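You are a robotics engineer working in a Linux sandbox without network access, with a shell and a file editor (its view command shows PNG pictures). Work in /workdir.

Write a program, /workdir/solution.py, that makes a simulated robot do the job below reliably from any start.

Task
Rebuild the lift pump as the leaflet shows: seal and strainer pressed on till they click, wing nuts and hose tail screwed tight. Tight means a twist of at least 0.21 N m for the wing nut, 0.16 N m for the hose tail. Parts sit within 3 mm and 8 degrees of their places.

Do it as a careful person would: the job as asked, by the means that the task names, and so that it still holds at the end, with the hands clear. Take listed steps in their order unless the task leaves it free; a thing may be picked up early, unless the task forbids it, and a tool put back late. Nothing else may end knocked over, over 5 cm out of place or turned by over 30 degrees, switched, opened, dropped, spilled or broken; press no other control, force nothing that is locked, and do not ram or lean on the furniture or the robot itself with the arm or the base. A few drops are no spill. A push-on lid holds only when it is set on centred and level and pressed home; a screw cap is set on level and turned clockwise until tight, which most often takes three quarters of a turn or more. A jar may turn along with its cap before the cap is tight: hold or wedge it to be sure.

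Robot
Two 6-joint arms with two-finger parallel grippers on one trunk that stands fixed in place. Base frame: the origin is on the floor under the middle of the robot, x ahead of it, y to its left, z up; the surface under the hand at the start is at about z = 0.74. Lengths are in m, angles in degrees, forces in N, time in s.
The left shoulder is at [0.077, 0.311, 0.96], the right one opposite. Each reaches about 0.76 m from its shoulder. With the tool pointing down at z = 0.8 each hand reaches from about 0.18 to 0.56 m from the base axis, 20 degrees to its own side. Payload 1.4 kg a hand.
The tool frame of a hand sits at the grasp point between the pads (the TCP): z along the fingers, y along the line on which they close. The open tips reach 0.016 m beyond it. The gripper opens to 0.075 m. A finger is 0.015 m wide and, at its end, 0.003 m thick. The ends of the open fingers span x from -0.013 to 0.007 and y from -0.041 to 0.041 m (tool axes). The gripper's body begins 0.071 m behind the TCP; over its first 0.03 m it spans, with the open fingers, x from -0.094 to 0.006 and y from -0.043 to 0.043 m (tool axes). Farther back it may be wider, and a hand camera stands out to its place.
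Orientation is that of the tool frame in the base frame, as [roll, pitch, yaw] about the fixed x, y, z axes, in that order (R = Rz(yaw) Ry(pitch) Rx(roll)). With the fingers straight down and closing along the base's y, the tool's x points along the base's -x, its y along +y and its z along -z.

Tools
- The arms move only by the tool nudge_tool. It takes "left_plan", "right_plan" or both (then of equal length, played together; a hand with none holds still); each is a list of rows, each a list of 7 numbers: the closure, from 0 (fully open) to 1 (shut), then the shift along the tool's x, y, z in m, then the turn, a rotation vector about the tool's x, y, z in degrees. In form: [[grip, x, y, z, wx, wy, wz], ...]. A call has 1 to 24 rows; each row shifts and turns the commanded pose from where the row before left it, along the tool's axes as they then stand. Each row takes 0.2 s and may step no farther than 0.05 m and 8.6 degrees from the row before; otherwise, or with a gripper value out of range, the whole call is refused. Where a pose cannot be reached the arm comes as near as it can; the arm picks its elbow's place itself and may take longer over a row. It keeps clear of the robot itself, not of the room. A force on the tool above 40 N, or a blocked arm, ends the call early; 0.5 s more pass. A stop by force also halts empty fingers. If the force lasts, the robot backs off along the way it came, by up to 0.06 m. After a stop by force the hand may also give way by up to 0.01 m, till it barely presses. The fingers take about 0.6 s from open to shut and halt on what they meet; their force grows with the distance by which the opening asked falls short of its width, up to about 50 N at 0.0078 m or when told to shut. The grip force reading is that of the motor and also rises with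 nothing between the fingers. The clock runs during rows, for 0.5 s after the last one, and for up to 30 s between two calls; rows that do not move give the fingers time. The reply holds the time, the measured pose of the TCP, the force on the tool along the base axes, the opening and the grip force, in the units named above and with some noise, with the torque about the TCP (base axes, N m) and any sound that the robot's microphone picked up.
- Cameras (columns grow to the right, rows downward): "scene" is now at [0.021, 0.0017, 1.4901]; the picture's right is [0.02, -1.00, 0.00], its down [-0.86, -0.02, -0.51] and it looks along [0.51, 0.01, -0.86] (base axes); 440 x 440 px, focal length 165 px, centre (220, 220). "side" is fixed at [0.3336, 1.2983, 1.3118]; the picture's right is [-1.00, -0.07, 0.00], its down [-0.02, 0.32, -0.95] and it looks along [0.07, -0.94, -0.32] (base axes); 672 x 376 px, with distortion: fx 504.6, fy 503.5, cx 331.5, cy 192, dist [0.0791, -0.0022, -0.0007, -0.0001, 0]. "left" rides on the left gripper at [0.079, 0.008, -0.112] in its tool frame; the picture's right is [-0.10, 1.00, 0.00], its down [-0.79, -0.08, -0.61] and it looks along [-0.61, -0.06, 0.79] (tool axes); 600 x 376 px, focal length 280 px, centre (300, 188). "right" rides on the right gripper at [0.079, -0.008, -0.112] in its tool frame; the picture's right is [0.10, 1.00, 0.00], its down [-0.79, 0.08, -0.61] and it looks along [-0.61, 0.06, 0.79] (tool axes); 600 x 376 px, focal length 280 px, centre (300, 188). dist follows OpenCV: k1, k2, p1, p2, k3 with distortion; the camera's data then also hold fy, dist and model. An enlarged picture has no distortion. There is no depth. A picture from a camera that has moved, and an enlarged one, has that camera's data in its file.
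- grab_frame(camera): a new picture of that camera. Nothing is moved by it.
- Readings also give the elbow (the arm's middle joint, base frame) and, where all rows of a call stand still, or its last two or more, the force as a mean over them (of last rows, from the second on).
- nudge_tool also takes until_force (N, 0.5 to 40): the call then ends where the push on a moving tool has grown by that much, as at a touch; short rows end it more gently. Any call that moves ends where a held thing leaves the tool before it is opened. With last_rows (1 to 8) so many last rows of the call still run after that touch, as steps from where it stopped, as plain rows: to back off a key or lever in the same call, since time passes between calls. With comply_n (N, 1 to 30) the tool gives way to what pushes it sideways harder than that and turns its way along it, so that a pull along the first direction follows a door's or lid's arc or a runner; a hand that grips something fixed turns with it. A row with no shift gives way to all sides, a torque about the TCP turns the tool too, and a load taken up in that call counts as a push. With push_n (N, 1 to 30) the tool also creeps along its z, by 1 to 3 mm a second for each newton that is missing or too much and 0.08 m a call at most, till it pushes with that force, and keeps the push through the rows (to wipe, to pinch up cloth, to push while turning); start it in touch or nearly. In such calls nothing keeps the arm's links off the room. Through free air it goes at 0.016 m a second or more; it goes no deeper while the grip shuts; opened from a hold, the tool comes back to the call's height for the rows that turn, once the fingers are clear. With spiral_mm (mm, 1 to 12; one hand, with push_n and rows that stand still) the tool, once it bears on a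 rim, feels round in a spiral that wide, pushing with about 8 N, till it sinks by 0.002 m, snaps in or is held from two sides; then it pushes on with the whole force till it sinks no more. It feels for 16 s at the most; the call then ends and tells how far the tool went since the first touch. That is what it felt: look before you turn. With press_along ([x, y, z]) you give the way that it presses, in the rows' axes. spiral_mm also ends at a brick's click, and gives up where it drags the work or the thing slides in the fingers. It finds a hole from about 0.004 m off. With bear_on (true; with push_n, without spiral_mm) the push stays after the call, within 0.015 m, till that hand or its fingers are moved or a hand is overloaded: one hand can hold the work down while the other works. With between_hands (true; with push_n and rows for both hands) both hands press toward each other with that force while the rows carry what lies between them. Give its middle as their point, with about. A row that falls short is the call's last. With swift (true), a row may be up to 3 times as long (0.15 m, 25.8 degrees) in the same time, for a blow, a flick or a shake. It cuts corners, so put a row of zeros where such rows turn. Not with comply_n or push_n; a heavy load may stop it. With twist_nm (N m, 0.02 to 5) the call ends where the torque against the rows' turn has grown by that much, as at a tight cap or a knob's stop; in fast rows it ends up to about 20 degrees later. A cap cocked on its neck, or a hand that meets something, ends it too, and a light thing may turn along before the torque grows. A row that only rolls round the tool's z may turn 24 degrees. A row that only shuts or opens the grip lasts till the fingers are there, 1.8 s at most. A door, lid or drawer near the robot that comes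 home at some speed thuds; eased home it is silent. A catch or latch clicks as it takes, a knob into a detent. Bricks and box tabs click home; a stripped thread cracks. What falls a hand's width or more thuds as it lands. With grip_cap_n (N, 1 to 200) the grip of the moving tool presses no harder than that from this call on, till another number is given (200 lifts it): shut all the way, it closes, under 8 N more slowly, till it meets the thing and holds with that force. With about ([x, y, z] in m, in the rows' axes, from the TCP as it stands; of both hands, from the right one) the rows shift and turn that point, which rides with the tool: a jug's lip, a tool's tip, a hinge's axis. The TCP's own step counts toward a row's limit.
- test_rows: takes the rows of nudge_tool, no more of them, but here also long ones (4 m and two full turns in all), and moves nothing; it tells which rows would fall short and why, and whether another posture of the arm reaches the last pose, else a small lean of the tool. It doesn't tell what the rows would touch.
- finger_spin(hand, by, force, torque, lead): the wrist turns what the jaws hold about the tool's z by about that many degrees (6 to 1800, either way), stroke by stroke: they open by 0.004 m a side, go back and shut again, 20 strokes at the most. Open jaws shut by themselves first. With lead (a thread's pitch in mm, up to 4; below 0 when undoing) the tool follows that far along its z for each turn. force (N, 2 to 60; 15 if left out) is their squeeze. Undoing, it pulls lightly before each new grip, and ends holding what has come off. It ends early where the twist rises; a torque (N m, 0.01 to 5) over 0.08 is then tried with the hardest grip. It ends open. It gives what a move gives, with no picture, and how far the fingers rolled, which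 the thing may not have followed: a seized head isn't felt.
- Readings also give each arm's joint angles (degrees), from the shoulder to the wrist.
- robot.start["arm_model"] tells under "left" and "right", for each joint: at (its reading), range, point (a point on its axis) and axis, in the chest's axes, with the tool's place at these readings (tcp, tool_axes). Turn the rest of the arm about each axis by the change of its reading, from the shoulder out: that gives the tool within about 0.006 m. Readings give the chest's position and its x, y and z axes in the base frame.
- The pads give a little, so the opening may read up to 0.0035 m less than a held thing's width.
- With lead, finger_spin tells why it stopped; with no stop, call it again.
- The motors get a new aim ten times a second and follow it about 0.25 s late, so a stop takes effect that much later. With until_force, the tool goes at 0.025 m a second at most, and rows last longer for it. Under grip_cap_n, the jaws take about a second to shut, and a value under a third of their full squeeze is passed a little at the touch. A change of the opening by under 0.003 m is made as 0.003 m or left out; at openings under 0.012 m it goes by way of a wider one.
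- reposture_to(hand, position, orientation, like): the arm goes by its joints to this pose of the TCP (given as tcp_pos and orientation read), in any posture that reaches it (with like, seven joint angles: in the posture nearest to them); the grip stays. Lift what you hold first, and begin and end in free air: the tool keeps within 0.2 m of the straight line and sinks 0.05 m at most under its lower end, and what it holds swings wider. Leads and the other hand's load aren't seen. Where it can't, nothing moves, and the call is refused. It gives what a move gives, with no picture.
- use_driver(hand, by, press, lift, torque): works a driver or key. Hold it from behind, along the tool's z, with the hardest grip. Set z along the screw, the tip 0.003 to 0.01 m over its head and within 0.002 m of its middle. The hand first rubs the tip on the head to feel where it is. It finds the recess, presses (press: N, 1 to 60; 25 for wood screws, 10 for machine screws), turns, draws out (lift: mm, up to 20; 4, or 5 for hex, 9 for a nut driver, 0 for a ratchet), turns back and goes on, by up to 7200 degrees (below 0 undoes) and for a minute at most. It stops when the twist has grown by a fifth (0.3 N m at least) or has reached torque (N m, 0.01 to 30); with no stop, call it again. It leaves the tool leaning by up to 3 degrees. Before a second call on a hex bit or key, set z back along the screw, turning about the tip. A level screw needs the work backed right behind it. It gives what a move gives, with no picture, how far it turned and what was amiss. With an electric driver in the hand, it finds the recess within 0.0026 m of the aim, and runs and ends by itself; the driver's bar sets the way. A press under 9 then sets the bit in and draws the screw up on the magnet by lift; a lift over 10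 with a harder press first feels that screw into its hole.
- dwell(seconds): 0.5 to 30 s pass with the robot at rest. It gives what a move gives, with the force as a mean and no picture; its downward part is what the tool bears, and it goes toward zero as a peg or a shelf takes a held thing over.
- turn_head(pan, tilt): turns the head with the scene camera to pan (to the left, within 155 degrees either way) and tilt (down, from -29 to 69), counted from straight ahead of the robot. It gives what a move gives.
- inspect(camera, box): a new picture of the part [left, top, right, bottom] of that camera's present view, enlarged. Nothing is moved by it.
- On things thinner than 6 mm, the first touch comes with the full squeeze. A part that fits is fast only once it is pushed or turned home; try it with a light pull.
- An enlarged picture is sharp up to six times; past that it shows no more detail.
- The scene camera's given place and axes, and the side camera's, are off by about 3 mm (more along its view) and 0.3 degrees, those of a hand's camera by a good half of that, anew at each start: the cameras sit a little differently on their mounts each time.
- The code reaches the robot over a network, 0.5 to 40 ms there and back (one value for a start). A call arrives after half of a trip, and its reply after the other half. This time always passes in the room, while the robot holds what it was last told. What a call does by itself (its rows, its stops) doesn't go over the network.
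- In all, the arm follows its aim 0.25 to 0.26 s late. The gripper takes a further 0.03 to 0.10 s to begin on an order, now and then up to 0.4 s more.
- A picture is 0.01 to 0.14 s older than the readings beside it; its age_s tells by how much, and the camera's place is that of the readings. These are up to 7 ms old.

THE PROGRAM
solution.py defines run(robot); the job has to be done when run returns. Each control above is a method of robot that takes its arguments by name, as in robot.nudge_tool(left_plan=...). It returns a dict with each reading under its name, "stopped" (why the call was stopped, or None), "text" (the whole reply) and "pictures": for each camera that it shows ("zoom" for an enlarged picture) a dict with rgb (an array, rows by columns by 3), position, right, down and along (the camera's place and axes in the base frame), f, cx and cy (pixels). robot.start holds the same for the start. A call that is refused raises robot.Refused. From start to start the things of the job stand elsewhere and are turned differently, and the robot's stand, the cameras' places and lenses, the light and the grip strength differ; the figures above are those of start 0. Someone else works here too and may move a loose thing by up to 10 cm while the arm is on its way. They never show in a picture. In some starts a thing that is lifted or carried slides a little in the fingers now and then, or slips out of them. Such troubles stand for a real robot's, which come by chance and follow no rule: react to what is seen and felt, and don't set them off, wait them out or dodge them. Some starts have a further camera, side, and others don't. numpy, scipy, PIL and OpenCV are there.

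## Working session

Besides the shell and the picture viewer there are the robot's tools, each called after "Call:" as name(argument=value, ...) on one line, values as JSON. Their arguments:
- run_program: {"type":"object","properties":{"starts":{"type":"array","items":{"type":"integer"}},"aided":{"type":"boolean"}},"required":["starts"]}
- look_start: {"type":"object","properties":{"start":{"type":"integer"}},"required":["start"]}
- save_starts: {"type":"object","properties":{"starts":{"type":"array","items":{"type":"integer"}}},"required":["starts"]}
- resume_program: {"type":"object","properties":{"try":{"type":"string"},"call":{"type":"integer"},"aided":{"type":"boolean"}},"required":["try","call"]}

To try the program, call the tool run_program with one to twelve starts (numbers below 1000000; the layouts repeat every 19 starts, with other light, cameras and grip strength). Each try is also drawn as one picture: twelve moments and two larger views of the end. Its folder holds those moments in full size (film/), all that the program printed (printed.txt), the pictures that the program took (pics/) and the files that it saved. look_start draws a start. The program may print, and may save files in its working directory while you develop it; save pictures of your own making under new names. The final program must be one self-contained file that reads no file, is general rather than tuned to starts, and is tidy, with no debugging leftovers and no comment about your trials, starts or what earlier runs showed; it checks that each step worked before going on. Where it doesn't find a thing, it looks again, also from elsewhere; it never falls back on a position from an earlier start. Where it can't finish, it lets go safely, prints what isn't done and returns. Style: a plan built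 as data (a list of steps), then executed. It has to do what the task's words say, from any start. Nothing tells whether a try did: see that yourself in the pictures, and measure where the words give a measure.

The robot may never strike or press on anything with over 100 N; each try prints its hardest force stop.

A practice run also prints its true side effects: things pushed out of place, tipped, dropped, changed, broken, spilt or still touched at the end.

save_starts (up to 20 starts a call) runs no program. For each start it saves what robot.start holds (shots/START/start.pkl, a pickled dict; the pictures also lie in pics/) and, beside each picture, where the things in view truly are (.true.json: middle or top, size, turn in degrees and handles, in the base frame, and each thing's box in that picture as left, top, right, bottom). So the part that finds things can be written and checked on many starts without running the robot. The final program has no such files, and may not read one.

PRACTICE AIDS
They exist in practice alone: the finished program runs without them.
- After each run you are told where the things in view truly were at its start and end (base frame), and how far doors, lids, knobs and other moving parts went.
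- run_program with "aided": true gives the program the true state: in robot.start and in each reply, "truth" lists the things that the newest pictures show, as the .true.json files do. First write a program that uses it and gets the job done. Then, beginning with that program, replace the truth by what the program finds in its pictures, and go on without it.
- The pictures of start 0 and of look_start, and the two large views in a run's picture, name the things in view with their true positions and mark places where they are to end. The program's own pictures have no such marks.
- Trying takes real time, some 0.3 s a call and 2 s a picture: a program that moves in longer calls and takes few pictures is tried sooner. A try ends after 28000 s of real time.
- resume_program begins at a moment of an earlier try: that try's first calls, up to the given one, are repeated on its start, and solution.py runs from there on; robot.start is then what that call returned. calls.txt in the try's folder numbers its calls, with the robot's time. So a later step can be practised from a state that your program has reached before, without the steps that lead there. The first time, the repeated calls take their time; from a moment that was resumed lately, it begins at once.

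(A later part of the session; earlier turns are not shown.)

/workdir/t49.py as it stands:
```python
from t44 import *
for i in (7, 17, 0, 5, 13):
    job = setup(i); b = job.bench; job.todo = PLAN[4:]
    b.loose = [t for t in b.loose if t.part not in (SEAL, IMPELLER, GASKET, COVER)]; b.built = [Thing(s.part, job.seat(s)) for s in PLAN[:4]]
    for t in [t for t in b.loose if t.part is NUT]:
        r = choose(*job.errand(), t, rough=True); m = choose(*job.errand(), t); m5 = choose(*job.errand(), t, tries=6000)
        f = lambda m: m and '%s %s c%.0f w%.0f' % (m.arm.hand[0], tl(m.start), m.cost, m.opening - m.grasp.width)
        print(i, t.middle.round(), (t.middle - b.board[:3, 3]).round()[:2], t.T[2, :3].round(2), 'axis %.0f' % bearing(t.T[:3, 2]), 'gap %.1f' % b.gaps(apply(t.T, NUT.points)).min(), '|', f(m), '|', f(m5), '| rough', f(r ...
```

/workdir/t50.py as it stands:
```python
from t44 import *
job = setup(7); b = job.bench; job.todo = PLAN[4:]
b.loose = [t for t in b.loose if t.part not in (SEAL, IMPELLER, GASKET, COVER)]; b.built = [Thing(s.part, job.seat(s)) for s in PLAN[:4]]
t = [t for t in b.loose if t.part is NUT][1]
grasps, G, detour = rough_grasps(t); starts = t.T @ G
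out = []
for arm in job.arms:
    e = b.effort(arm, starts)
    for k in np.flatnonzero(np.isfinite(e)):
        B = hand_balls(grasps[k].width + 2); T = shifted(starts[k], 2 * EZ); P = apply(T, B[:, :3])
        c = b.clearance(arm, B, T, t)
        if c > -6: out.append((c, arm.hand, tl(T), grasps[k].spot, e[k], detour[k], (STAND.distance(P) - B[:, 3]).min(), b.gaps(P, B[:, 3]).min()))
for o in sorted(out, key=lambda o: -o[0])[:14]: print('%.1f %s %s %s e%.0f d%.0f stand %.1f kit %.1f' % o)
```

```bash
cd /workdir/dev && wc -l geo.py vis.py kin.py models.py arm.py plan.py find.py job.py head.py harness.py full.py && cat build.sh && cat plan.py
```

```text
   242 geo.py
   188 vis.py
    77 kin.py
   180 models.py
   235 arm.py
   309 plan.py
   199 find.py
   570 job.py
     7 head.py
   118 harness.py
     2 full.py
  2127 totalcat: build.sh: No such file or directory
```

```bash
cd /workdir/dev && cat models.py && cat t49.py t50.py
```

```text
# ---------------------------------------------------------------- the kit and the hand

TABLE_TOP, BOARD_TOP = 740.0, 754.0
STUDS = (-90, 30, 150)
STUD_CIRCLE, STUD_TOP = 44.0, 85.7
OUTLET = (0.0, 62.0)

BOARD = Shape(
    box((-125, 125), (-290, 290), (TABLE_TOP - BOARD_TOP, 0)),
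    *[tube(0, 2.3, -1, 5.4, (-75, y)) for y in (-110, -172, -234)],
    tube(7.2, 11.3, -1, 8.7, (-75, 245)), tube(0, 9.3, -1, 3.5, (50, 255)), tube(0, 19.8, -1, 3.5, (50, -150)))

PUMP = Shape(
    box((-46.2, 46.2), (-54.7, 54.7), (0, 6.8)),
    *[box(xs, (-64.4, 64.4), (0, 6.3)) for xs in ((-54.4, -46.3), (46.3, 54.4))],
    *[box((-54.4, 54.4), ys, (0, 6.3)) for ys in ((-64.4, -56.4), (56.4, 64.4))],
    Lathe([(0, 6), (36, 6), (36, 48.2), (33.9, 50.3), (0, 50.3)]),
    Lathe([(0, 49), (28.9, 49), (28.9, 66), (22, 66), (22, 56.4), (0, 56.4)]),
    Lathe([(0, 55), (3.95, 55), (3.95, 79), (0, 79)], rings=()),
    tube(0, 13, 50.4, 73.8, OUTLET), tube(8.25, 9.9, 73, 84.1, OUTLET), box((-7.9, 7.9), (25, 52), (50.4, 64)),
    *[solid for a in STUDS for solid in (
        tube(0, 7.9, 50.4, 66, polar(STUD_CIRCLE, a)), box((25, STUD_CIRCLE), (-6.9, 6.9), (50.4, 66), a),
        Lathe([(0, 65), (2.9, 65), (2.9, STUD_TOP - 0.9), (2, STUD_TOP), (0, STUD_TOP)], polar(STUD_CIRCLE, a), (3,)))])

KIT = Shape(*PUMP.solids, *BOARD.solids)
POSTS = Shape(tube(0, 9, -1, 7, (-75, 115)), tube(0, 14, -1, 7, (-75, 180)),
              box((3, 67), (155, 161), (-1, 8)), box((3, 67), (189, 195), (-1, 8)))
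STAND = Shape(box((-120, 164), (-455, 455), (800, 860)))
LEAFLET = Shape(Convex([(x, y, z) for x, z in ((0, 0), (193, 0), (96.5, 265)) for y in (-210, 210)]))


def ears(width, height):
    return [solid for a in STUDS for solid in (tube(3.6, 8, 0, height, polar(STUD_CIRCLE, a)),
                                               box((26, 39), (-width / 2, width / 2), (0, height), a))]


def vanes():
    solids = []
    for turn in range(0, 360, 60):
        line = [polar(r, a + turn) for r, a in ((7, 38), (13.5, 43.8), (19.7, 56.4))]
        for p, q in zip(line, line[1:]):
            side = np.cross(unit(q - p), EZ) * 0.76
            solids.append(Convex([end + s * side + z * EZ for end in (p, q) for s in (-1, 1) for z in (1, 9.3)]))
    return solids


PAD_SPOTS = [(-3.5, 10), (-2, 7), (-1, 5), (1, 5), (0, 3.5), (0, 2.5), (3, 5), (3, 3), (-3, 3.5)]


class Part:
    """A kind of loose part, upright on its origin.

    colour: its tint, how far that varies, and the range of its lightness.
    period: the turn about z after which it is the same (15 stands for round).
    pinches: the ways to hold it, as (a frame between the pads with y across them, width, how far it bears off their middle).
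    rests: the ways in which it can lie, as (tilt about x, roll about z, the lean from which it falls back).
    """

    def __init__(self, name, solids, colour, period, pinches, rests):
        self.name, self.shape, self.period, self.pinches, self.rests = name, Shape(*solids), period, pinches, rests
        self.tint, self.tint_spread, self.shades = np.array(colour)
        self.points = np.vstack([solid.edges(1e4 * EX, 2.0)[0] for solid in solids])
        self.middle = np.array([0, 0, self.points[:, 2].max() / 2])
        self.radius = norm(self.points - self.middle).max()
        self.spins = np.array([spin(a) for a in range(0, 360, period)])
        self.ups = np.array([self.spins[:, :3, :3] @ (rot(EX * tilt) @ rot(EZ * roll))[2] for tilt, roll, _ in rests])
        tilts = range(-30, 61, 10) if len(rests) == 1 else range(-170, 181, 10)
        self.grasps = [Grasp(self, at @ tool_pose((0, 0, 0), 0, tilt), width, *spot, skew)
                       for at, width, skew in pinches for tilt in tilts for spot in PAD_SPOTS]

    def standing(self, R):
        """Its pose when turned by R, with its lowest point at z = 0 and its middle over the origin."""
        x, y, _ = R @ self.middle
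        return pose((-x, -y, -(self.points @ R[2]).min()), R)

    def leans(self, up):
        """The angles between these directions of its own and the upward one of each of its rests."""
        return np.degrees(np.arccos(np.clip(np.einsum('...i,rsi->...rs', up, self.ups).max(-1), -1, 1)))

    def settled(self, T):
        """Where it ends when let go at T, in touch with level ground."""
        ups = self.ups.reshape(-1, 3) @ T[:3, :3].T
        R = rot_onto(ups[ups[:, 2].argmax()], EZ) @ T[:3, :3]
        return shifted(self.standing(R), [*apply(T, self.middle)[:2], apply(T, self.points)[:, 2].min()])

    def upset(self, up):
        """What it costs to let it go with these directions of its own upward: least if it ends safely upright."""
        tilts, _, safe = np.array(self.rests).T
        return (tilts / 5 + 4 * (self.leans(up) / safe) ** 2).min(-1)

    def pinched(self, T, opening):
        """The pose nearest to T, in the tool's frame, in which one of its pinches fills the opening; or None."""
        frames = [T @ turn @ at for at, width, _ in self.pinches if -4 < opening - width < 1 for turn in self.spins]
        if frames:
            frame = max(frames, key=lambda frame: abs(frame[1, 1]))
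            turn = rotvec(rot_onto(frame[:3, 1] * np.sign(frame[1, 1]), EY))
            return shifted(turned(T, frame[:3, 3], turn), -frame[1, 3] * EY)


class Grasp:
    """The tool's pose in a part's frame when the pinch lies on the pads at x, so deep behind their tips."""

    def __init__(self, part, pinch, width, x, depth, skew=0):
        self.part, self.width = part, width
        self.T, self.spot = pinch @ pose((-x, 0, depth - 16)), np.array([x, 0, 16 - depth])
        self.margin = min(depth, 6.5 - x, 0.7 * (x + 4 + depth)) - skew

    def fits(self):
        balls = hand_balls(self.width + 2)
        return (self.part.shape.distance(apply(self.T, balls[:, :3])) - balls[:, 3]).min() > 0.5


def across(width, height, yaws=(0,), at=(0, 0), skew=0):
    return [(pose((at[0], at[1], height)) @ spin(yaw), width, skew) for yaw in yaws]


WING = [(5.2, 2.7), (12.6, 6.4), (14.4, 12.6), (13.4, 18.9), (8.7, 19), (4.8, 8)]
BARBS = [(7, 13), (7, 18.5), (8, 18.5), (7, 24.2), (8, 24.2), (7, 29.8), (8, 29.8), (7, 35.5)]
BLACK, GREY = ((-0.14, 0.3), (0.055, 0.06), (-4, -0.7)), ((-0.14, 0.3), (0.055, 0.06), (-1.3, 4))
RED, GREEN = ((0.63, 0.06), (0.12, 0.08), (-4, 4)), ((-0.76, -0.22), (0.14, 0.1), (-4, 4))
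YELLOW, BRASS = ((0.02, -0.75), (0.07, 0.25), (-4, 4)), ((0.15, -0.7), (0.1, 0.22), (-4, 4))

SEAL = Part('seal', [Lathe([(4.25, 0), (10, 0), (10, 2.65), (10, 4.74), (10, 7.5), (5, 7.5), (4.25, 6.75)])],
            BLACK, 15, across(20, 5.5), [(0, 0, 40), (90, 0, 8)])
IMPELLER = Part('impeller', [tube(4.22, 20, 0, 2.25), tube(4.22, 8, 1, 15), box((-4, 4), (-4.9, -2.87), (1, 14.999)), *vanes()],
                GREY, 360, across(16, 13.5, range(0, 360, 15)), [(0, 0, 30)])
GASKET = Part('gasket', [tube(22, 29, 0, 3.5), *ears(10, 3.5)],
              RED, 120, across(16, 3, (-110, -90, -70, 70, 90, 110), (0, -STUD_CIRCLE)), [(0, 0, 15)])
COVER = Part('cover', [Lathe([(9.9, 0), (29, 0), (29, 6.5), (26.8, 6.5), (26.8, 9.6), (13.9, 9.6), (13.9, 23.5), (9.9, 23.5)]),
                       *ears(12, 6.5)],
             GREY, 120, across(27.8, 18, range(0, 120, 15)), [(0, 0, 15)])
NUT = Part('wing nut', [tube(3.3, 7, 0, 8.5), *[Convex([(s * x, y, z) for x, z in WING for y in (-2.2, 2.2)]) for s in (-1, 1)]],
           GREY, 180, across(14, 6) + across(28.8, 12.6, [90]) + across(28.8, 12.6, [73, 107], skew=2),
           [(0, 0, 20), (90, 0, 10), (90, -17, 10), (90, 17, 10), (117, 0, 10)])
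STRAINER = Part('strainer', [Lathe([(0, 12.5), (14.4, 12.5), (14.4, 1), (15.2, 0), (17, 0), (17, 19.5), (14.5, 22), (0, 22)])],
                YELLOW, 15, across(34, 11), [(0, 0, 30), (90, 0, 12), (180, 0, 30)])
POPPET = Part('poppet', [Lathe([(0, 0), (6, 0), (7, 1), (7, 14.7), (4, 17.8), (4, 37), (3, 38), (0, 38)])],
              GREEN, 15, across(8, 31), [(0, 0, 6), (90, 0, 25)])
TAIL = Part('hose tail', [Lathe([(4.7, 10), (10.5, 10), (10.5, 0), (14.7, 0), (14.7, 8), (14.7, 13), *BARBS, (4.7, 35.5)],
                                rings=(0, 2, 3, 4, 5, 13, 14))],
            BRASS, 15, across(29.4, 8) + across(16, 27), [(0, 0, 25), (107, 0, 20)])
PARTS = (COVER, GASKET, IMPELLER, STRAINER, TAIL, POPPET, SEAL, NUT)
LOOKALIKES = {STRAINER: TAIL, TAIL: STRAINER}

FINGER = [(16, -4, 2.7), (-13, -32, 7.4), (-48, -94, 22), (-62, -94, 26)]


def hand_shape(opening):
    """What the hand hides from its own camera."""
    solids = [box((-94, 8), (-70, 70), (-110, -60), drawn=False)]
    for side in (-1, 1):
        cuts = [[(x, side * (opening / 2 + y), z) for x in (back, 6.5) for y in (-0.3, thick + 0.5)] for z, back, thick in FINGER]
        solids += [Convex(a + b, drawn=False) for a, b in zip(cuts, cuts[1:])]
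    return Shape(*solids)


def open_fingers():
    """The edges that the hand's camera sees of the wide open fingers."""
    outer = [(6.4, 39.7, 13.7), (6.4, 44.5, -12.8), (6.4, 59.3, -48)]
    inner = [(6.4, 37, 13.7), (-6.5, 37, 13.7), (-40.5, 38.4, -27)]
    return Shape(*[Wire(np.array(outer[::-1] + inner) * (1, side, 1)) for side in (-1, 1)])


HAND_CORNERS = np.array([(5, 0, 16), (-3, 0, 16), (-32, 0, -13), (-94, 0, -48), (98, 0, -114), (92, 0, -108)])


@functools.lru_cache(None)
def hand_balls(opening):
    """Balls (x, y, z, radius) in the tool frame that stand for the hand when clearances are reckoned."""
    zs, backs, thicks = np.array(FINGER[::-1]).T
    balls = [(86, y, -120, 12) for y in (-8, 8)] + [(x, 0, -116, 10) for x in (10, 35, 60)]
    balls += [(x, y, -82, 20) for x in (-80, -45, -10) for y in (-45, -15, 15, 45)]
    balls += [(-50, 0, -120, 36), (-44, 0, -185, 70)]
    for z in (16, 14.5, 12, 8, 4, 0, -5, -11, -18, -26, -35, -45, -58):
        back, thick, step = np.interp(z, zs, backs), np.interp(z, zs, thicks), 3 + (16 - z) / 7
        for x in np.linspace(back + (z == 16), 6.5 - 1.5 * (z == 16), int((6.5 - back) / step) + 2):
            balls += [(x, side * (opening / 2 + y), z, (step - 3) / 3) for side in (-1, 1) for y in (0, thick)]
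    return np.array(balls)cat: t49.py: No such file or directory
cat: t50.py: No such file or directory
```

```bash
cd /workdir && ls && ls dev | head -100 && cat build.sh; cat dev/plan.py
```

```text
a.txt
all_truth.txt
b.txt
boards.pkl
build.sh
cal8.pkl
cal8b.pkl
calviews.pkl
cols.pkl
dev
dq_left.pkl
dq_right.pkl
hcols.pkl
lg.sh
old
par.pkl
parts_T.pkl
pics
runs
shots
solution.py
start0
statesa.pkl
statesb.pkl
sum44.py
t40.py
t41.py
t42.py
t43.py
t44.py
t45.py
t46.py
t47.py
t48.py
t49.py
t50.py
tcn.pkl
arm.py
base0.py
dog.py
e1.py
e2.py
e3.py
e4.py
e5.py
e6.py
find.py
full.py
geo.py
harness.py
head.py
job.py
kin.py
kin_old.py
m_parts.py
m_pump.py
models.py
mont.py
off.py
off_old.py
plan.py
sc.py
truth.py
vis.py
vis_old.py
vis_v2.py
vw.py
x1.py
x10.py
x11.py
x12.py
x13.py
x2.py
x3.py
x4.py
x5.py
x6.py
x7.py
x8.py
x9.py
xlib.py
#!/bin/bash
# usage: build.sh experiment [checkpoint.pkl]  (dev build with harness);  build.sh final
cd /workdir/dev
if [ "$1" = final ]; then cat head.py geo.py vis.py kin.py models.py arm.py plan.py find.py job.py > ../solution.py; else
cat geo.py vis.py kin.py models.py arm.py plan.py find.py job.py truth.py dog.py harness.py > ../solution.py
if [ -n "$2" ]; then python3 - <<PY >> ../solution.py
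import base64,zlib,sys
sys.path.insert(0,'/workdir/dev')
from off import *
b=open('/workdir/$2','rb').read(); print('BLOB = %r' % base64.b64encode(zlib.compress(b)))
print('resume at call', loads(b)['calls'], file=sys.stderr)
PY
else echo "BLOB = None" >> ../solution.py; fi
cat $1.py >> ../solution.py; fi
python3 -c "import ast;ast.parse(open('/workdir/solution.py').read())"


# ---------------------------------------------------------------- the bench, and ways to move things on it

HOVER = 45.0
DETOUR = 12.0


class Thing:
    """A part at a pose: on the bench, or (with its grasp) in the frame of the tool that holds it."""

    def __init__(self, part, T, grasp=None):
        self.part, self.T, self.grasp = part, T, grasp

    @property
    def middle(self):
        return apply(self.T, self.part.middle)

    @property
    def crown(self):
        """Some points just over it."""
        P = apply(self.T, self.part.points)
        return P[P[:, 2] > P[:, 2].min() + 2][::len(P) // 25 + 1] + 2 * EZ


class Bench:
    """Where the kit, the leaflet, the parts and the clutter are."""

    CELL = 5
    MAP = grid(range(130, 801, CELL), range(-480, 481, CELL), [TABLE_TOP])[:, :, 0]
    FIXED = [(solid, solid.edges(1e4 * EX, 50.0)[0][:, 2].max()) for solid in BOARD.solids + POSTS.solids + PUMP.solids[:5]]

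    def __init__(self, board):
        self.board, self.leaflet, self.loose, self.built, self.mishaps = board, None, [], [], []
        self.table_tint = np.zeros(2)
        self.table, self.open_ground = np.ones(self.MAP.shape[:2]), np.full(self.MAP.shape[:2], 999.0)

    def map_table(self, picture):
        """Find the table's front edge, and the clutter: whatever large thing hides the table, kit and leaflet apart."""
        P = self.MAP.reshape(-1, 3)
        tint = picture.tint(picture.sample(picture.project(self.MAP)))
        kit = picture.hidden(P - EZ, [(KIT, self.board), (LEAFLET, self.leaflet)]).reshape(tint.shape[:2])
        beside = ndimage.distance_transform_edt(~kit) * self.CELL
        self.table_tint = np.median(tint[(beside > 15) & (beside < 50)], 0)
        clear = (beside < 12) | (norm(tint - self.table_tint) < 0.13)
        table = np.maximum.accumulate(ndimage.binary_opening(clear, iterations=2), axis=0)
        covered = ndimage.binary_closing(np.pad(table & ~clear, 3, 'edge'))[3:-3, 3:-3]
        core = ndimage.distance_transform_edt(covered) * self.CELL > 42
        if core.any():
            away, nearest = ndimage.distance_transform_edt(~core, return_indices=True)
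            alike = norm(tint - ndimage.median_filter(tint, (9, 9, 1))[tuple(nearest)]) < 0.2
            clutter = ndimage.binary_dilation(covered & (away * self.CELL < 47), iterations=8, mask=covered & alike)
            self.open_ground = (ndimage.distance_transform_edt(~clutter) - ndimage.distance_transform_edt(clutter)) * self.CELL
        unseen = picture.hidden(P, [(STAND, np.eye(4))]).reshape(table.shape).any(1).sum() + 4
        table[:unseen] = table[unseen]
        self.table = ndimage.median_filter(table.astype(float), (1, 21))

    def look_up(self, chart, P, **options):
        return ndimage.map_coordinates(chart, (P - self.MAP[0, 0])[:, :2].T / self.CELL, order=1, **options)

    def on_table(self, P):
        return self.look_up(self.table, P) > 0.5

    def from_clutter(self, P):
        """How far the places under the points P are from the foot of the clutter."""
        return self.look_up(self.open_ground, P, mode='nearest')

    def scenery(self):
        """The shapes, with their poses, that stand in the way of a view, the pump apart."""
        return [(STAND, np.eye(4)), (LEAFLET, self.leaflet)] + [(thing.part.shape, thing.T) for thing in self.built]

    def unseen(self, P, eye):
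        """Which of the points P cannot be seen from eye."""
        return np.any([shape.hides(P, eye, at) for shape, at in [(KIT, self.board), *self.scenery()]], 0)

    def move_board(self, board):
        for thing in self.built:
            thing.T = board @ inv(self.board) @ thing.T
        self.board = board

    def ground(self, P):
        """Height of the table, the board or what is fixed on it, under the points P."""
        P = apply(inv(self.board), np.atleast_2d(P))
        height = np.full(len(P), TABLE_TOP)
        for solid, top in self.FIXED:
            P[:, 2] = top - 0.1
            height = np.where(solid.distance(P) < 0, np.maximum(height, BOARD_TOP + top), height)
        return height

    def gaps(self, P, r=0.0, things=()):
        """The gaps between balls of radius r at P and the table, the kit or the things."""
        gaps = P[:, 2] - TABLE_TOP
        low = P[:, 2] - r < BOARD_TOP + 35
        shapes = [(BOARD, self.board, low), (POSTS, self.board, low),
                  (PUMP, self.board, norm(P - apply(self.board, 40 * EZ)) - r < 115)]
        shapes += [(thing.part.shape, thing.T, norm(P - thing.middle) - r < thing.part.radius + 25) for thing in things]
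        for shape, at, near in shapes:
            if near.any():
                gaps[near] = np.minimum(gaps[near], shape.distance(apply(inv(at), P[near])))
        return gaps - r

    def clearance(self, arm, balls, T, but=None):
        """The least gap between balls on the arm's tool at T and anything else; clutter is taken to rise like a steep heap.

        The robot shuns its own stand by the joints' readings, so that gap is also reckoned by them.
        """
        P, r = apply(T, balls[:, :3]), balls[:, 3]
        stand = (STAND.distance(P) - r).min()
        if stand < 30 and np.isfinite(q := arm.rough_joints(T)).all():
            stand = min(stand, (STAND.distance(apply(arm.chain.forward(q), balls[:, :3])) - r).min() - 4)
        clutter = 0.55 * (P[:, 2] - TABLE_TOP) + 0.84 * self.from_clutter(P)
        shunned = np.minimum(clutter, LEAFLET.distance(apply(inv(self.leaflet), P))) - r - 5
        return min(stand, shunned.min(), self.gaps(P, r, [thing for thing in self.loose + self.built if thing is not but]).min())

    def route(self, arm, goal, balls):
        """Joint angles from where the arm is to goal, lifted at the shoulder as far as is needed."""
        ends = [(T[:3, 3], self.clearance(arm, balls, T)) for T in (arm.tool(), arm.tool(goal))]
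        best, best_path = -np.inf, None
        for lift in (0, 3, 6, 10, 15, 21, 28):
            corners = [arm.q, arm.q - lift * np.eye(6)[1], goal - lift * np.eye(6)[1], goal] if lift else [arm.q, goal]
            spare = np.inf
            for a, b in zip(corners, corners[1:]):
                for q in np.linspace(a, b, int(norm(b - a) / 5) + 2)[1:]:
                    T = arm.tool(q)
                    wanted = min(22, *[room + 0.25 * norm(T[:3, 3] - end) for end, room in ends])
                    spare = min(spare, self.clearance(arm, balls, T) - wanted)
            if spare > -2:
                return corners[1:]
            if spare > best:
                best, best_path = spare, corners[1:]
        if best < -15:
            raise Trouble('no free way for the arm')
        return best_path

    def effort(self, arm, T):
        """How awkward tool poses are for the arm, or like ones that went wrong; infinite where out of reach."""
        q = arm.rough_joints(T)
        leeway = np.minimum(arm.chain.leeway(q), arm.chain.leeway(arm.rough_joints(pose(HOVER * EZ) @ T)))
        tilt = tool_tilt(T)
        cost = (((tilt - 15) / 22) ** 2 + (T[..., 2, 1] / 0.15) ** 2 + (np.maximum(0, 20 - leeway) / 8) ** 2
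                + (q[..., 5] / 70) ** 2 + ((q[..., 4] - 90) / 40) ** 2)
        for bad in self.mishaps:
            cost = cost + 4 * np.exp(-(norm(T[..., :3, 3] - bad[:3, 3]) / 60) ** 2 - (turn_between(T, bad) / 25) ** 2)
        return np.where((leeway > 4) & (np.abs(T[..., 2, 1]) < 0.6) & (tilt > -45) & (tilt < 80), cost, np.inf)

    def free_places(self, radius):
        """Flat spots where a thing of that radius can be set down."""
        P = grid(range(250, 521, 25), range(-225, 226, 25), [0]).reshape(-1, 3)
        rings = P[:, None] + [polar(r, a) for r in (0.5 * radius, radius + 8) for a in range(0, 360, 30)]
        heights = self.ground(rings.reshape(-1, 3)).reshape(len(P), -1)
        P[:, 2] = heights[:, 0]
        free = (np.ptp(heights, axis=1) < 1) & self.on_table(P - (radius + 50) * EX) & (self.from_clutter(P) > radius + 60)
        free &= LEAFLET.distance(apply(inv(self.leaflet), P)) > radius + 70
        for thing in [*self.loose, Thing(COVER, self.board)]:
            free &= norm((P - thing.middle)[:, :2]) > radius + thing.part.radius + 25
        return P[free]


def tool_tilt(T):
    return np.degrees(np.arctan2(-T[..., 2, 0], -T[..., 2, 2]))


def turn_between(T, other):
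    return np.degrees(np.arccos(np.clip(((T[..., :3, :3] * other[:3, :3]).sum((-1, -2)) - 1) / 2, -1, 1)))


def cheapest(costs, count=400):
    """Indices of the finite costs, from the lowest up."""
    order = np.argsort(costs, axis=None)[:count]
    return [np.unravel_index(k, costs.shape) for k in order if np.isfinite(costs.flat[k])]


def release_opening(grasp):
    return grasp.width + 7


ROUND = np.array([spin(a) for a in range(0, 360, 15)])
SET_DOWN_TILTS = np.arange(-35, 66, 5)
Move = collections.namedtuple('Move', 'arm grasp start opening direct cost')


def set_down_costs(part, G):
    """For each of the tool poses G in the part's frame: what it costs to set the part down at each tool tilt."""
    ups = np.array([tool_pose((0, 0, 0), 0, tilt)[2, :3] for tilt in SET_DOWN_TILTS])
    up = np.einsum('gij,tj->gti', G[:, :3, :3], ups)
    room = (up * G[:, None, :3, 3]).sum(-1) + (ups @ HAND_CORNERS.T).min(-1) - (up @ part.points[::3].T).min(-1)
    return np.where(room > -1, part.upset(up) + 0.5 * np.maximum(0, 3 - room) ** 2, np.inf)


def grasp_table(part, grasps):
    """The grasps, their poses, and for each what it costs to set the part down and take it anew."""
    G = np.array([grasp.T for grasp in grasps])
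    return grasps, G, DETOUR + (set_down_costs(part, G) + ((SET_DOWN_TILTS - 15) / 22) ** 2).min(1)


@functools.lru_cache(None)
def exact_grasps(part):
    return grasp_table(part, [grasp for grasp in part.grasps if grasp.fits()])


def rough_grasps(thing):
    """Pinches from any side, good enough to carry a thing out of a tight spot."""
    grasps = []
    for yaw in range(0, 360, 12):
        side = polar(1, yaw + 90)
        extent = (apply(thing.T, thing.part.points) - thing.middle) @ side
        centre, width = thing.middle + side * (extent.max() + extent.min()) / 2, min(round(np.ptp(extent)), 59)
        grasps += [Grasp(thing.part, inv(thing.T) @ tool_pose(centre, yaw, tilt), width, *spot)
                   for tilt in (-30, -20, -10, -5, 0, 10, 20, 35, 50) for spot in PAD_SPOTS[2:]]
    return grasp_table(thing.part, grasps)


def choose(bench, arms, goal, screwed, thing, near=None, rough=False, tries=1000):
    """The easiest Move, if any: take thing so that it fits on goal, and turns there if screwed, or to set it down better."""
    part = thing.part
    grasps, G, detour = rough_grasps(thing) if rough else exact_grasps(part)
    starts = thing.T @ part.spins[:1 if rough else None, None] @ G
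    ends = goal @ (ROUND if screwed else part.spins)[:, None] @ G
    take = np.array([bench.effort(arm, starts) for arm in arms]) + [(8 - grasp.margin) ** 2 / 9 for grasp in grasps]
    take[:, (starts[..., 2, :3] @ HAND_CORNERS.T).min(-1) + starts[..., 2, 3] < TABLE_TOP - 1] = np.inf
    if near is not None:
        take += turn_between(starts, near) / 20
    put = np.array([bench.effort(arm, ends) for arm in arms]) + (np.inf if rough else 0)
    if screwed:
        put[:, np.abs(tool_tilt(ends) - 25) > 22] = np.inf
        put = (put + ndimage.maximum_filter1d(put, 7, axis=1, mode='wrap')) / 2
    openings, crown = {}, thing.crown

    def cramp(arm, T, opening):
        room = bench.clearance(arm, hand_balls(opening), T, thing)
        return np.inf if room < -1 else 1.5 * max(0, 2.5 - room) ** 2

    def weigh(costs, key, T, width, spares):
        """Once for each pose, choose the fingers' opening and add what lack of room or of sight costs; whether nothing was added."""
        if key in openings:
            return True
        arm = arms[key[1]]
        least = cost = cramp(arm, T, width + 2)
        for spare in spares if np.isfinite(least) else ():
            wide = max(least, cramp(arm, T, width + spare)) + (spares[0] - spare) ** 2 / 20
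            if key not in openings or wide < cost:
                openings[key], cost = width + spare, wide
            if cost == least:
                break
        if costs is take and np.isfinite(cost):
            cost += 6 * bench.unseen(crown, (shifted(T, HOVER * EZ) @ arm.lens)[:3, 3]).mean()
        costs[key[1:]] += cost
        return not cost

    for _ in range(tries):
        total = take + np.minimum(put.min(1), detour)[:, None]
        a, s, g = np.unravel_index(total.argmin(), total.shape)
        grasp, e = grasps[g], put[a, :, g].argmin()
        direct = put[a, e, g] < detour[g]
        if not np.isfinite(total[a, s, g]):
            return None
        if (weigh(take, ('take', a, s, g), shifted(starts[s, g], 2 * EZ), grasp.width, (16, 10, 6))
                and (not direct or weigh(put, ('put', a, e, g), ends[e, g], grasp.width, (7,)))):
            return Move(arms[a], grasp, starts[s, g], openings['take', a, s, g], direct, total[a, s, g])


def next_move(*situation, **options):
    """What choose() gives, or a rough Move where that is much easier."""
    move = choose(*situation, **options)
    if move is None or move.cost > 40:
        rough = choose(*situation, rough=True, **options)
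        if rough and (move is None or rough.cost + 5 < move.cost):
            return rough
    return move


def set_down_pose(bench, arm, outlook):
    """A tool pose at which what the arm holds can be let go on a free spot, so that the next Move, outlook(thing), is easy."""
    held, places = arm.held, bench.free_places(arm.held.part.radius)
    ahead = bearing(np.array([380, 0, 0]) - arm.chain.base[:3, 3])
    remote = norm((places[:, :2] - (370, 0)) / (80, 150))[:, None] ** 2
    best, best_pose = np.inf, None
    for yaw in range(-120, 121, 30):
        turns = [tool_pose((0, 0, 0), ahead + yaw, tilt) @ held.T for tilt in SET_DOWN_TILTS]
        T = np.array([held.part.standing(turn[:3, :3]) @ inv(held.T) for turn in turns])
        T = np.array([pose(place) @ T for place in places]).reshape(-1, *T.shape)
        costs = bench.effort(arm, T) + set_down_costs(held.part, inv(held.T)[None])[0] + remote
        for k in cheapest(costs, 150):
            if costs[k] > best:
                break
            if (bench.clearance(arm, hand_balls(held.grasp.width + 16), T[k]) > -1
                    and bench.clearance(arm, hand_balls(FULL_OPENING), shifted(T[k], 20 * EZ)) > 12):
                move = outlook(Thing(held.part, held.part.settled(T[k] @ held.T)))
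                total = costs[k] + (move.cost if move else 99)
                if total < best:
                    best, best_pose = total, T[k]
                break
    if best_pose is None:
        raise Trouble('there is no place to set the %s down' % held.part.name)
    return best_pose


def free_turn(bench, arm, seat, hold, opening):
    """The widest range of yaws, (low, high), through which the tool can go at seat @ spin(yaw) @ hold."""
    yaws = np.arange(-180, 180, 5) + bearing(seat[:3, 3] - arm.chain.base[:3, 3]) - bearing(np.cross((seat @ hold)[:3, 1], EZ))
    T = seat @ np.array([spin(yaw) for yaw in yaws]) @ hold
    free = np.minimum(arm.chain.leeway(arm.rough_joints(T)), arm.chain.leeway(arm.rough_joints(pose(30 * EZ) @ T))) > 4
    for k in np.flatnonzero(free):
        free[k] = bench.clearance(arm, hand_balls(opening), T[k]) > 0.5
    runs, count = ndimage.label(free)
    if not count:
        return 0.0, 0.0
    yaws = yaws[runs == 1 + np.bincount(runs)[1:].argmax()]
    return yaws[0], yaws[-1]
```

```bash
cd /workdir && cat dev/job.py | sed -n 1,300p
```

```text
# ---------------------------------------------------------------- the plan

# Heights of the part's foot over the board: where it first meets the pump (entry), below which it is surely on
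# (caught), where the hand lets go (release) and where it ends (seat). press: the fingertips' opening to press it
# home with; click: it has to click; twist: the least torque at which it is tight.
Step = collections.namedtuple('Step', 'part place entry caught release seat press click twist', defaults=(0, False, 0))

PLAN = [
    Step(SEAL, (0, 0), 79, 76, 61, 56.4, press=12, click=True),
    Step(IMPELLER, (0, 0), 79, 76.5, 73, 64.7, press=9),
    Step(GASKET, (0, 0), STUD_TOP, 81, 69, 66.2),
    Step(COVER, (0, 0), STUD_TOP, 81, 71, 70),
    *[Step(NUT, polar(STUD_CIRCLE, a)[:2], STUD_TOP, 84.8, 83.5, 76.5, twist=0.21) for a in STUDS],
    Step(STRAINER, (0, 0), 93.5, 90.5, 85.5, 83.5, press=8, click=True),
    Step(POPPET, OUTLET, 84.1, 80, 66, 60),
    Step(TAIL, OUTLET, 98, 83.4, 82, 76.4, twist=0.16),
]

TRIES = 8
TURNING_OPENING = 42


# ---------------------------------------------------------------- moving and looking

class Crew:
    """Both arms and the cameras at the bench."""

    def __init__(self, robot):
        self.robot, self.arms = robot, [Arm(robot, hand) for hand in ('left', 'right')]
        self.bench = self.scene_fix = self.scene_eye = None
        self.todo, self.begun, self.runners_up = list(PLAN), False, []

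    def balls(self, arm):
        balls = hand_balls(round(arm.opening))
        if arm.held:
            points = apply(arm.held.T, arm.held.part.points[::5])
            balls = np.vstack([balls, np.c_[points, np.zeros(len(points))]])
        return balls

    def parking(self, arm):
        side = np.sign(arm.chain.base[1, 3])
        return tool_pose((290, side * 370, 985), side * 17, 15)

    def is_parked(self, arm):
        return norm(gap(arm.tool(), self.parking(arm))) < 30

    def park(self, *arms):
        for arm in arms:
            if not self.is_parked(arm):
                self.swing(arm, self.parking(arm))

    def swing(self, arm, T):
        """Take the hand to T through free air; the turret arrives slowly, for it has play."""
        arm.regain()
        goal = arm.joints(T)
        short = np.eye(6)[0] * np.clip(goal[0] - arm.q[0], -1, 1)
        way = self.bench.route(arm, goal - short, self.balls(arm)) if self.bench else [goal - short]
        arm.follow([*way, goal - short, goal - short / 2, goal])

    def travel(self, arm, T):
        self.park(*[other for other in self.arms if other is not arm])
        try:
            self.swing(arm, T)
        except Trouble:
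            self.bench.mishaps.append(T)
            raise

    def rise(self, arm, opening=None):
        """Go straight up, letting go first if an opening is given."""
        if opening:
            arm.held = None
            arm.grip(opening)
        arm.regain()
        above = shifted(arm.tool(), (HOVER - 5) * EZ)
        if arm.chain.leeway(arm.rough_joints(above)) > 0:
            arm.glide(above)
        else:
            arm.follow([arm.q - 5 * np.eye(6)[1]])

    def occluders(self, arm):
        """What may hide things from the arm's camera."""
        tool = arm.tool()
        others = [(hand_shape(arm.opening), tool), *self.bench.scenery()]
        return others + ([(arm.held.part.shape, tool @ arm.held.T)] if arm.held else [])

    def sight_kit(self, arm, wide=False):
        """Correct the arm's idea of its place by a look at the pump, and if wide at the whole board."""
        pump = apply(self.bench.board, 45 * EZ)
        pictures = [arm.look()] if wide else []
        if not wide or pictures[0].contains(pump, 30):
            pictures.append(arm.look(pump, 75))
        return arm.learn(pictures, KIT, self.bench.board, arm.camera, self.occluders(arm))

    def viewpoint(self, arm, point, yaw, tilt, distance):
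        """The tool pose from which the camera sees point just beyond the fingertips."""
        camera = tool_pose((0, 0, 0), yaw, tilt) @ arm.lens
        return tool_pose(point - distance * camera[:3, :3] @ unit(np.array([0, -0.33, 1])) - camera[:3, 3], yaw, tilt)

    def calibrate(self, arm):
        """Learn where the arm's camera and fingers truly are, from the fingers and the pump as it sees them."""
        target = apply(self.bench.board, 50 * EZ)
        ahead = bearing(target - arm.chain.base[:3, 3])
        side, good = np.sign(arm.chain.base[1, 3]), 0
        for turn, tilt, distance in [(0, 15, 270), (-50, 30, 240), (0, 45, 260), (55, 15, 230), (-85, -5, 240),
                                     (20, 30, 250), (-25, 20, 250)]:
            views = [self.viewpoint(arm, target, ahead + side * turn * (1 - tame), tilt + (40 - tilt) * tame, distance)
                     for tame in (0, 0.2, 0.4, 0.6)]
            views = [T for T in views if arm.chain.leeway(arm.rough_joints(T)) > 2 and self.bench.clearance(arm, self.balls(arm), T) > 20]
            if not views:
                continue
            self.travel(arm, views[0])
            if not good:
                arm.learn([arm.look(apply(arm.tool(), (0, 0, 2)), 36)], open_fingers(), np.eye(4), arm.mount)
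            good += self.sight_kit(arm, wide=True)
            if good == 4:
                break
        if good < 3:
            raise Trouble('the %s camera does not find the pump' % arm.hand)
        arm.wood = wood_colour(arm.look(), self.bench.board, self.occluders(arm))

    def go_and_see(self, points):
        """Bring a hand's camera to where it has a clear view of the points; that arm, or None."""
        bench, point, points = self.bench, points.mean(0), points[::len(points) // 40 + 1]
        views = [(arm, self.viewpoint(arm, point, bearing(point - arm.chain.base[:3, 3]) + turn, tilt, 215))
                 for arm in self.arms for turn in range(-120, 121, 20) for tilt in range(-20, 61, 10)]
        costs = np.array([bench.effort(arm, T) + tool_tilt(T) / 15 + self.is_parked(arm) for arm, T in views])
        for k, in cheapest(costs):
            arm, T = views[k]
            hidden = bench.unseen(points, (T @ arm.lens)[:3, 3]).mean()
            costs[k] += 15 * hidden + 60 * hidden ** 3
        for k, in cheapest(costs):
            arm, T = views[k]
            if bench.clearance(arm, hand_balls(FULL_OPENING), T) > 15:
                if arm.opening < FULL_OPENING - 20:
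                    arm.grip(FULL_OPENING)
                self.travel(arm, T)
                return arm

    def survey(self):
        """Find the kit, the clutter and the parts that are still loose with the scene camera."""
        self.park(*self.arms)
        picture, bench = overview(self.robot), self.bench
        if bench:
            picture.at = self.scene_fix @ picture.at
        others = [(thing.part.shape, thing.T) for thing in bench.built] if bench else []
        seen = find_board(picture, others)
        board = pose((*seen[:2, 3], BOARD_TOP)) @ spin(bearing(seen[:3, 0]))
        if not bench:
            bench, self.scene_fix = Bench(board), board @ inv(seen)
            picture.at = self.scene_fix @ picture.at
        elif norm(gap(bench.board, board) * (1, 1, 0, 0, 0, 4)) > 2.5:
            bench.move_board(board)
        leaflet = find_leaflet(picture, bench.board)
        if leaflet is None and bench.leaflet is None:
            raise Trouble('the leaflet is not to be seen')
        bench.leaflet = bench.leaflet if leaflet is None else leaflet
        picture.wood = wood_colour(picture, bench.board)
        bench.map_table(picture)
        others = [(PUMP, bench.board), *bench.scenery()]
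        self.bench, self.scene_eye, bench.loose, self.runners_up = bench, picture.at[:3, 3], [], []
        for part in PARTS:
            count = sum(step.part is part for step in self.todo)
            if count:
                pixels = blobs(bench, picture, part, others)[:count + 2]
                found = [Thing(part, sighting.T) for sighting in spot(bench, picture, part, others, pixels)]
                bench.loose += found[:count]
                self.runners_up += found[count:]
                others += [(part.shape, thing.T) for thing in found[:count]]

    def sight(self, arm, thing, reach, anyhow=False):
        """Find a loose thing anew within reach of its place: lying much as it did, or else anyhow."""
        bench, part = self.bench, thing.part
        picture, others = arm.look(thing.middle, part.radius + reach), self.occluders(arm) + [(PUMP, bench.board)]
        found = [identify(bench, picture, part, [thing.T], min(reach, 10), others)]
        if anyhow:
            pixels = sorted(blobs(bench, picture, part, others)[:3], key=lambda uv: norm(uv - picture.project(thing.middle)))
            found += spot(bench, picture, part, others, pixels[:1])
        best = max(found, key=lambda sighting: sighting.score)
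        if best.share < 0.2 or best.share + best.merit < 0.87:
            return False
        thing.T = read_marks(picture, part, best.T) if anyhow else best.T
        return True

    def sight_held(self, arm, slack=1.0):
        """Measure how the held part sits between the fingers, slack scaling how far it may have slid; whether it is seen."""
        held = arm.held
        if arm.opening < 3:
            raise Trouble('the %s is not in the hand' % held.part.name)
        picture = arm.look(apply(arm.tool(), held.middle), held.part.radius + 8).but(at=arm.mount())
        spot, lever = held.grasp.spot, np.eye(6)
        lever[:3, 3:] = np.radians(np.cross(np.eye(3), held.T[:3, 3] - spot)).T
        for slack in (slack, 4):
            doubt = spread((slack, 0.5, slack), (2, 3 * slack, 2)) + spread(0, (0, 0, 3 * slack), held.T[:3, :3])
            swings = np.arange(-2, 3) * 3 * slack if held.part.period > 15 else [0]
            guesses = [turned(held.T, spot, held.T[:3, 2] * a + EY * b) for a in swings for b in np.arange(-1, 2) * 4 * slack]
            result = trace(picture, held.part, guesses, 2 * slack, lever @ doubt @ lever.T, [(hand_shape(arm.opening), np.eye(4))])
            if result.share > 0.3:
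                held.T = result.T
                return True
        return False

    def nooks(self):
        """Spots that cover the table for a search by hand, first those where the scene camera sees least."""
        bench = self.bench
        spots = grid(range(185, 700, 120), range(-350, 351, 140), [TABLE_TOP + 7]).reshape(-1, 3)
        P = bench.MAP[::2, ::2].reshape(-1, 3)
        P = P[bench.on_table(P) & (bench.from_clutter(P) > 0) & (P[:, 0] > 160)]
        P = P[~LEAFLET.hides(P + EZ, self.scene_eye, bench.leaflet)]
        P[:, 2] = bench.ground(P) + 5
        unseen = bench.unseen(P, self.scene_eye)
        owner = norm(P[:, None] - spots).argmin(1)
        order = np.argsort(-np.bincount(owner, unseen + 0.001, len(spots)))
        return [P[(owner == k) & (unseen | ~unseen[owner == k].any())] for k in order if (owner == k).any()]

    def candidates(self, part):
        """Things that may be the part: those known, those in a new overview, then those that a hand's camera turns up."""
        bench = self.bench
        yield from [thing for thing in bench.loose if thing.part is part][:1]
        self.survey()
        yield from [thing for thing in bench.loose + self.runners_up if thing.part is part]
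        for points in self.nooks():
            arm = self.go_and_see(points)
            if not arm:
                continue
            picture = arm.look(points.mean(0), 110)
            others = self.occluders(arm) + [(PUMP, bench.board)] + [(thing.part.shape, thing.T) for thing in bench.loose]
            for sighting in spot(bench, picture, part, others, blobs(bench, picture, part, others)[:2]):
                if sighting.merit > 0.6:
                    yield Thing(part, sighting.T)

    def locate(self, part):
        """A loose part of that kind, seen from close by."""
        bench = self.bench
        for thing in self.candidates(part):
            bench.loose = [other for other in bench.loose if other is not thing]
            arm = self.go_and_see(thing.crown)
            if not arm:
                continue
            self.sight_kit(arm, wide=True)
            if self.sight(arm, thing, 28, anyhow=True):
                bench.loose = [thing] + [other for other in bench.loose if norm(other.middle - thing.middle) > 12]
                return thing
        raise Trouble('no %s is to be found' % part.name)


# ---------------------------------------------------------------- the assembly

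class Job(Crew):
    def seat(self, step, height=None):
        return self.bench.board @ pose((*step.place, height or step.seat))

    def errand(self):
        """What the planner needs to know of the present step."""
        step = self.todo[0]
        return self.bench, self.arms, self.seat(step, step.release), bool(step.twist)

    def reach_for(self, thing):
        """Bring an open hand over the thing, ready for the Move that is returned."""
        move = next_move(*self.errand(), thing)
        for _ in range(4):
            if not move:
                raise Trouble('the %s cannot be got at' % thing.part.name)
            move.arm.grip(move.opening)
            self.travel(move.arm, shifted(move.start, HOVER * EZ))
            blind = self.bench.unseen(thing.crown, move.arm.camera()[:3, 3]).mean() > 0.5
            if not (blind or self.sight(move.arm, thing, 8) or self.sight(move.arm, thing, 20, anyhow=True)):
                self.bench.mishaps.append(move.start)
                raise Trouble('the %s is not where it was' % thing.part.name)
            old, move = move, next_move(*self.errand(), thing, near=move.start)
            if move and move.arm is old.arm and norm(gap(old.start, move.start)) < 20:
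                if abs(move.opening - old.opening) > 2:
                    move.arm.grip(move.opening)
                return move
        raise Trouble('the place of the %s stays in doubt' % thing.part.name)

    def take(self, thing, move):
        """Grip the thing from the hover above it and lift it; whether it is seen to sit well in the hand."""
        arm, grasp, planned = move.arm, move.grasp, thing.middle
        self.bench.mishaps.append(move.start)
        arm.glide(shifted(move.start, 22 * EZ))
        arm.glide(move.start, step=8)
        self.sight(arm, thing, 4)
        start = shifted(move.start, np.clip(thing.middle - planned, -4, 4))
        if norm(gap(arm.tool(), start)[:3]) > 1.5:
            arm.glide(start)
        arm.grip(0)
        if arm.opening < 3:
            raise Trouble('the fingers missed the %s' % thing.part.name)
        T = inv(grasp.T) if -6 < arm.opening - grasp.width < 4 else thing.part.pinched(inv(grasp.T), arm.opening)
        arm.held = Thing(thing.part, inv(grasp.T) if T is None else T, grasp)
        self.bench.loose.remove(thing)
        self.rise(arm)
        if not self.sight_held(arm, 2) or T is None:
            return False
        self.bench.mishaps.pop()
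        return True

    def set_down(self, arm):
```

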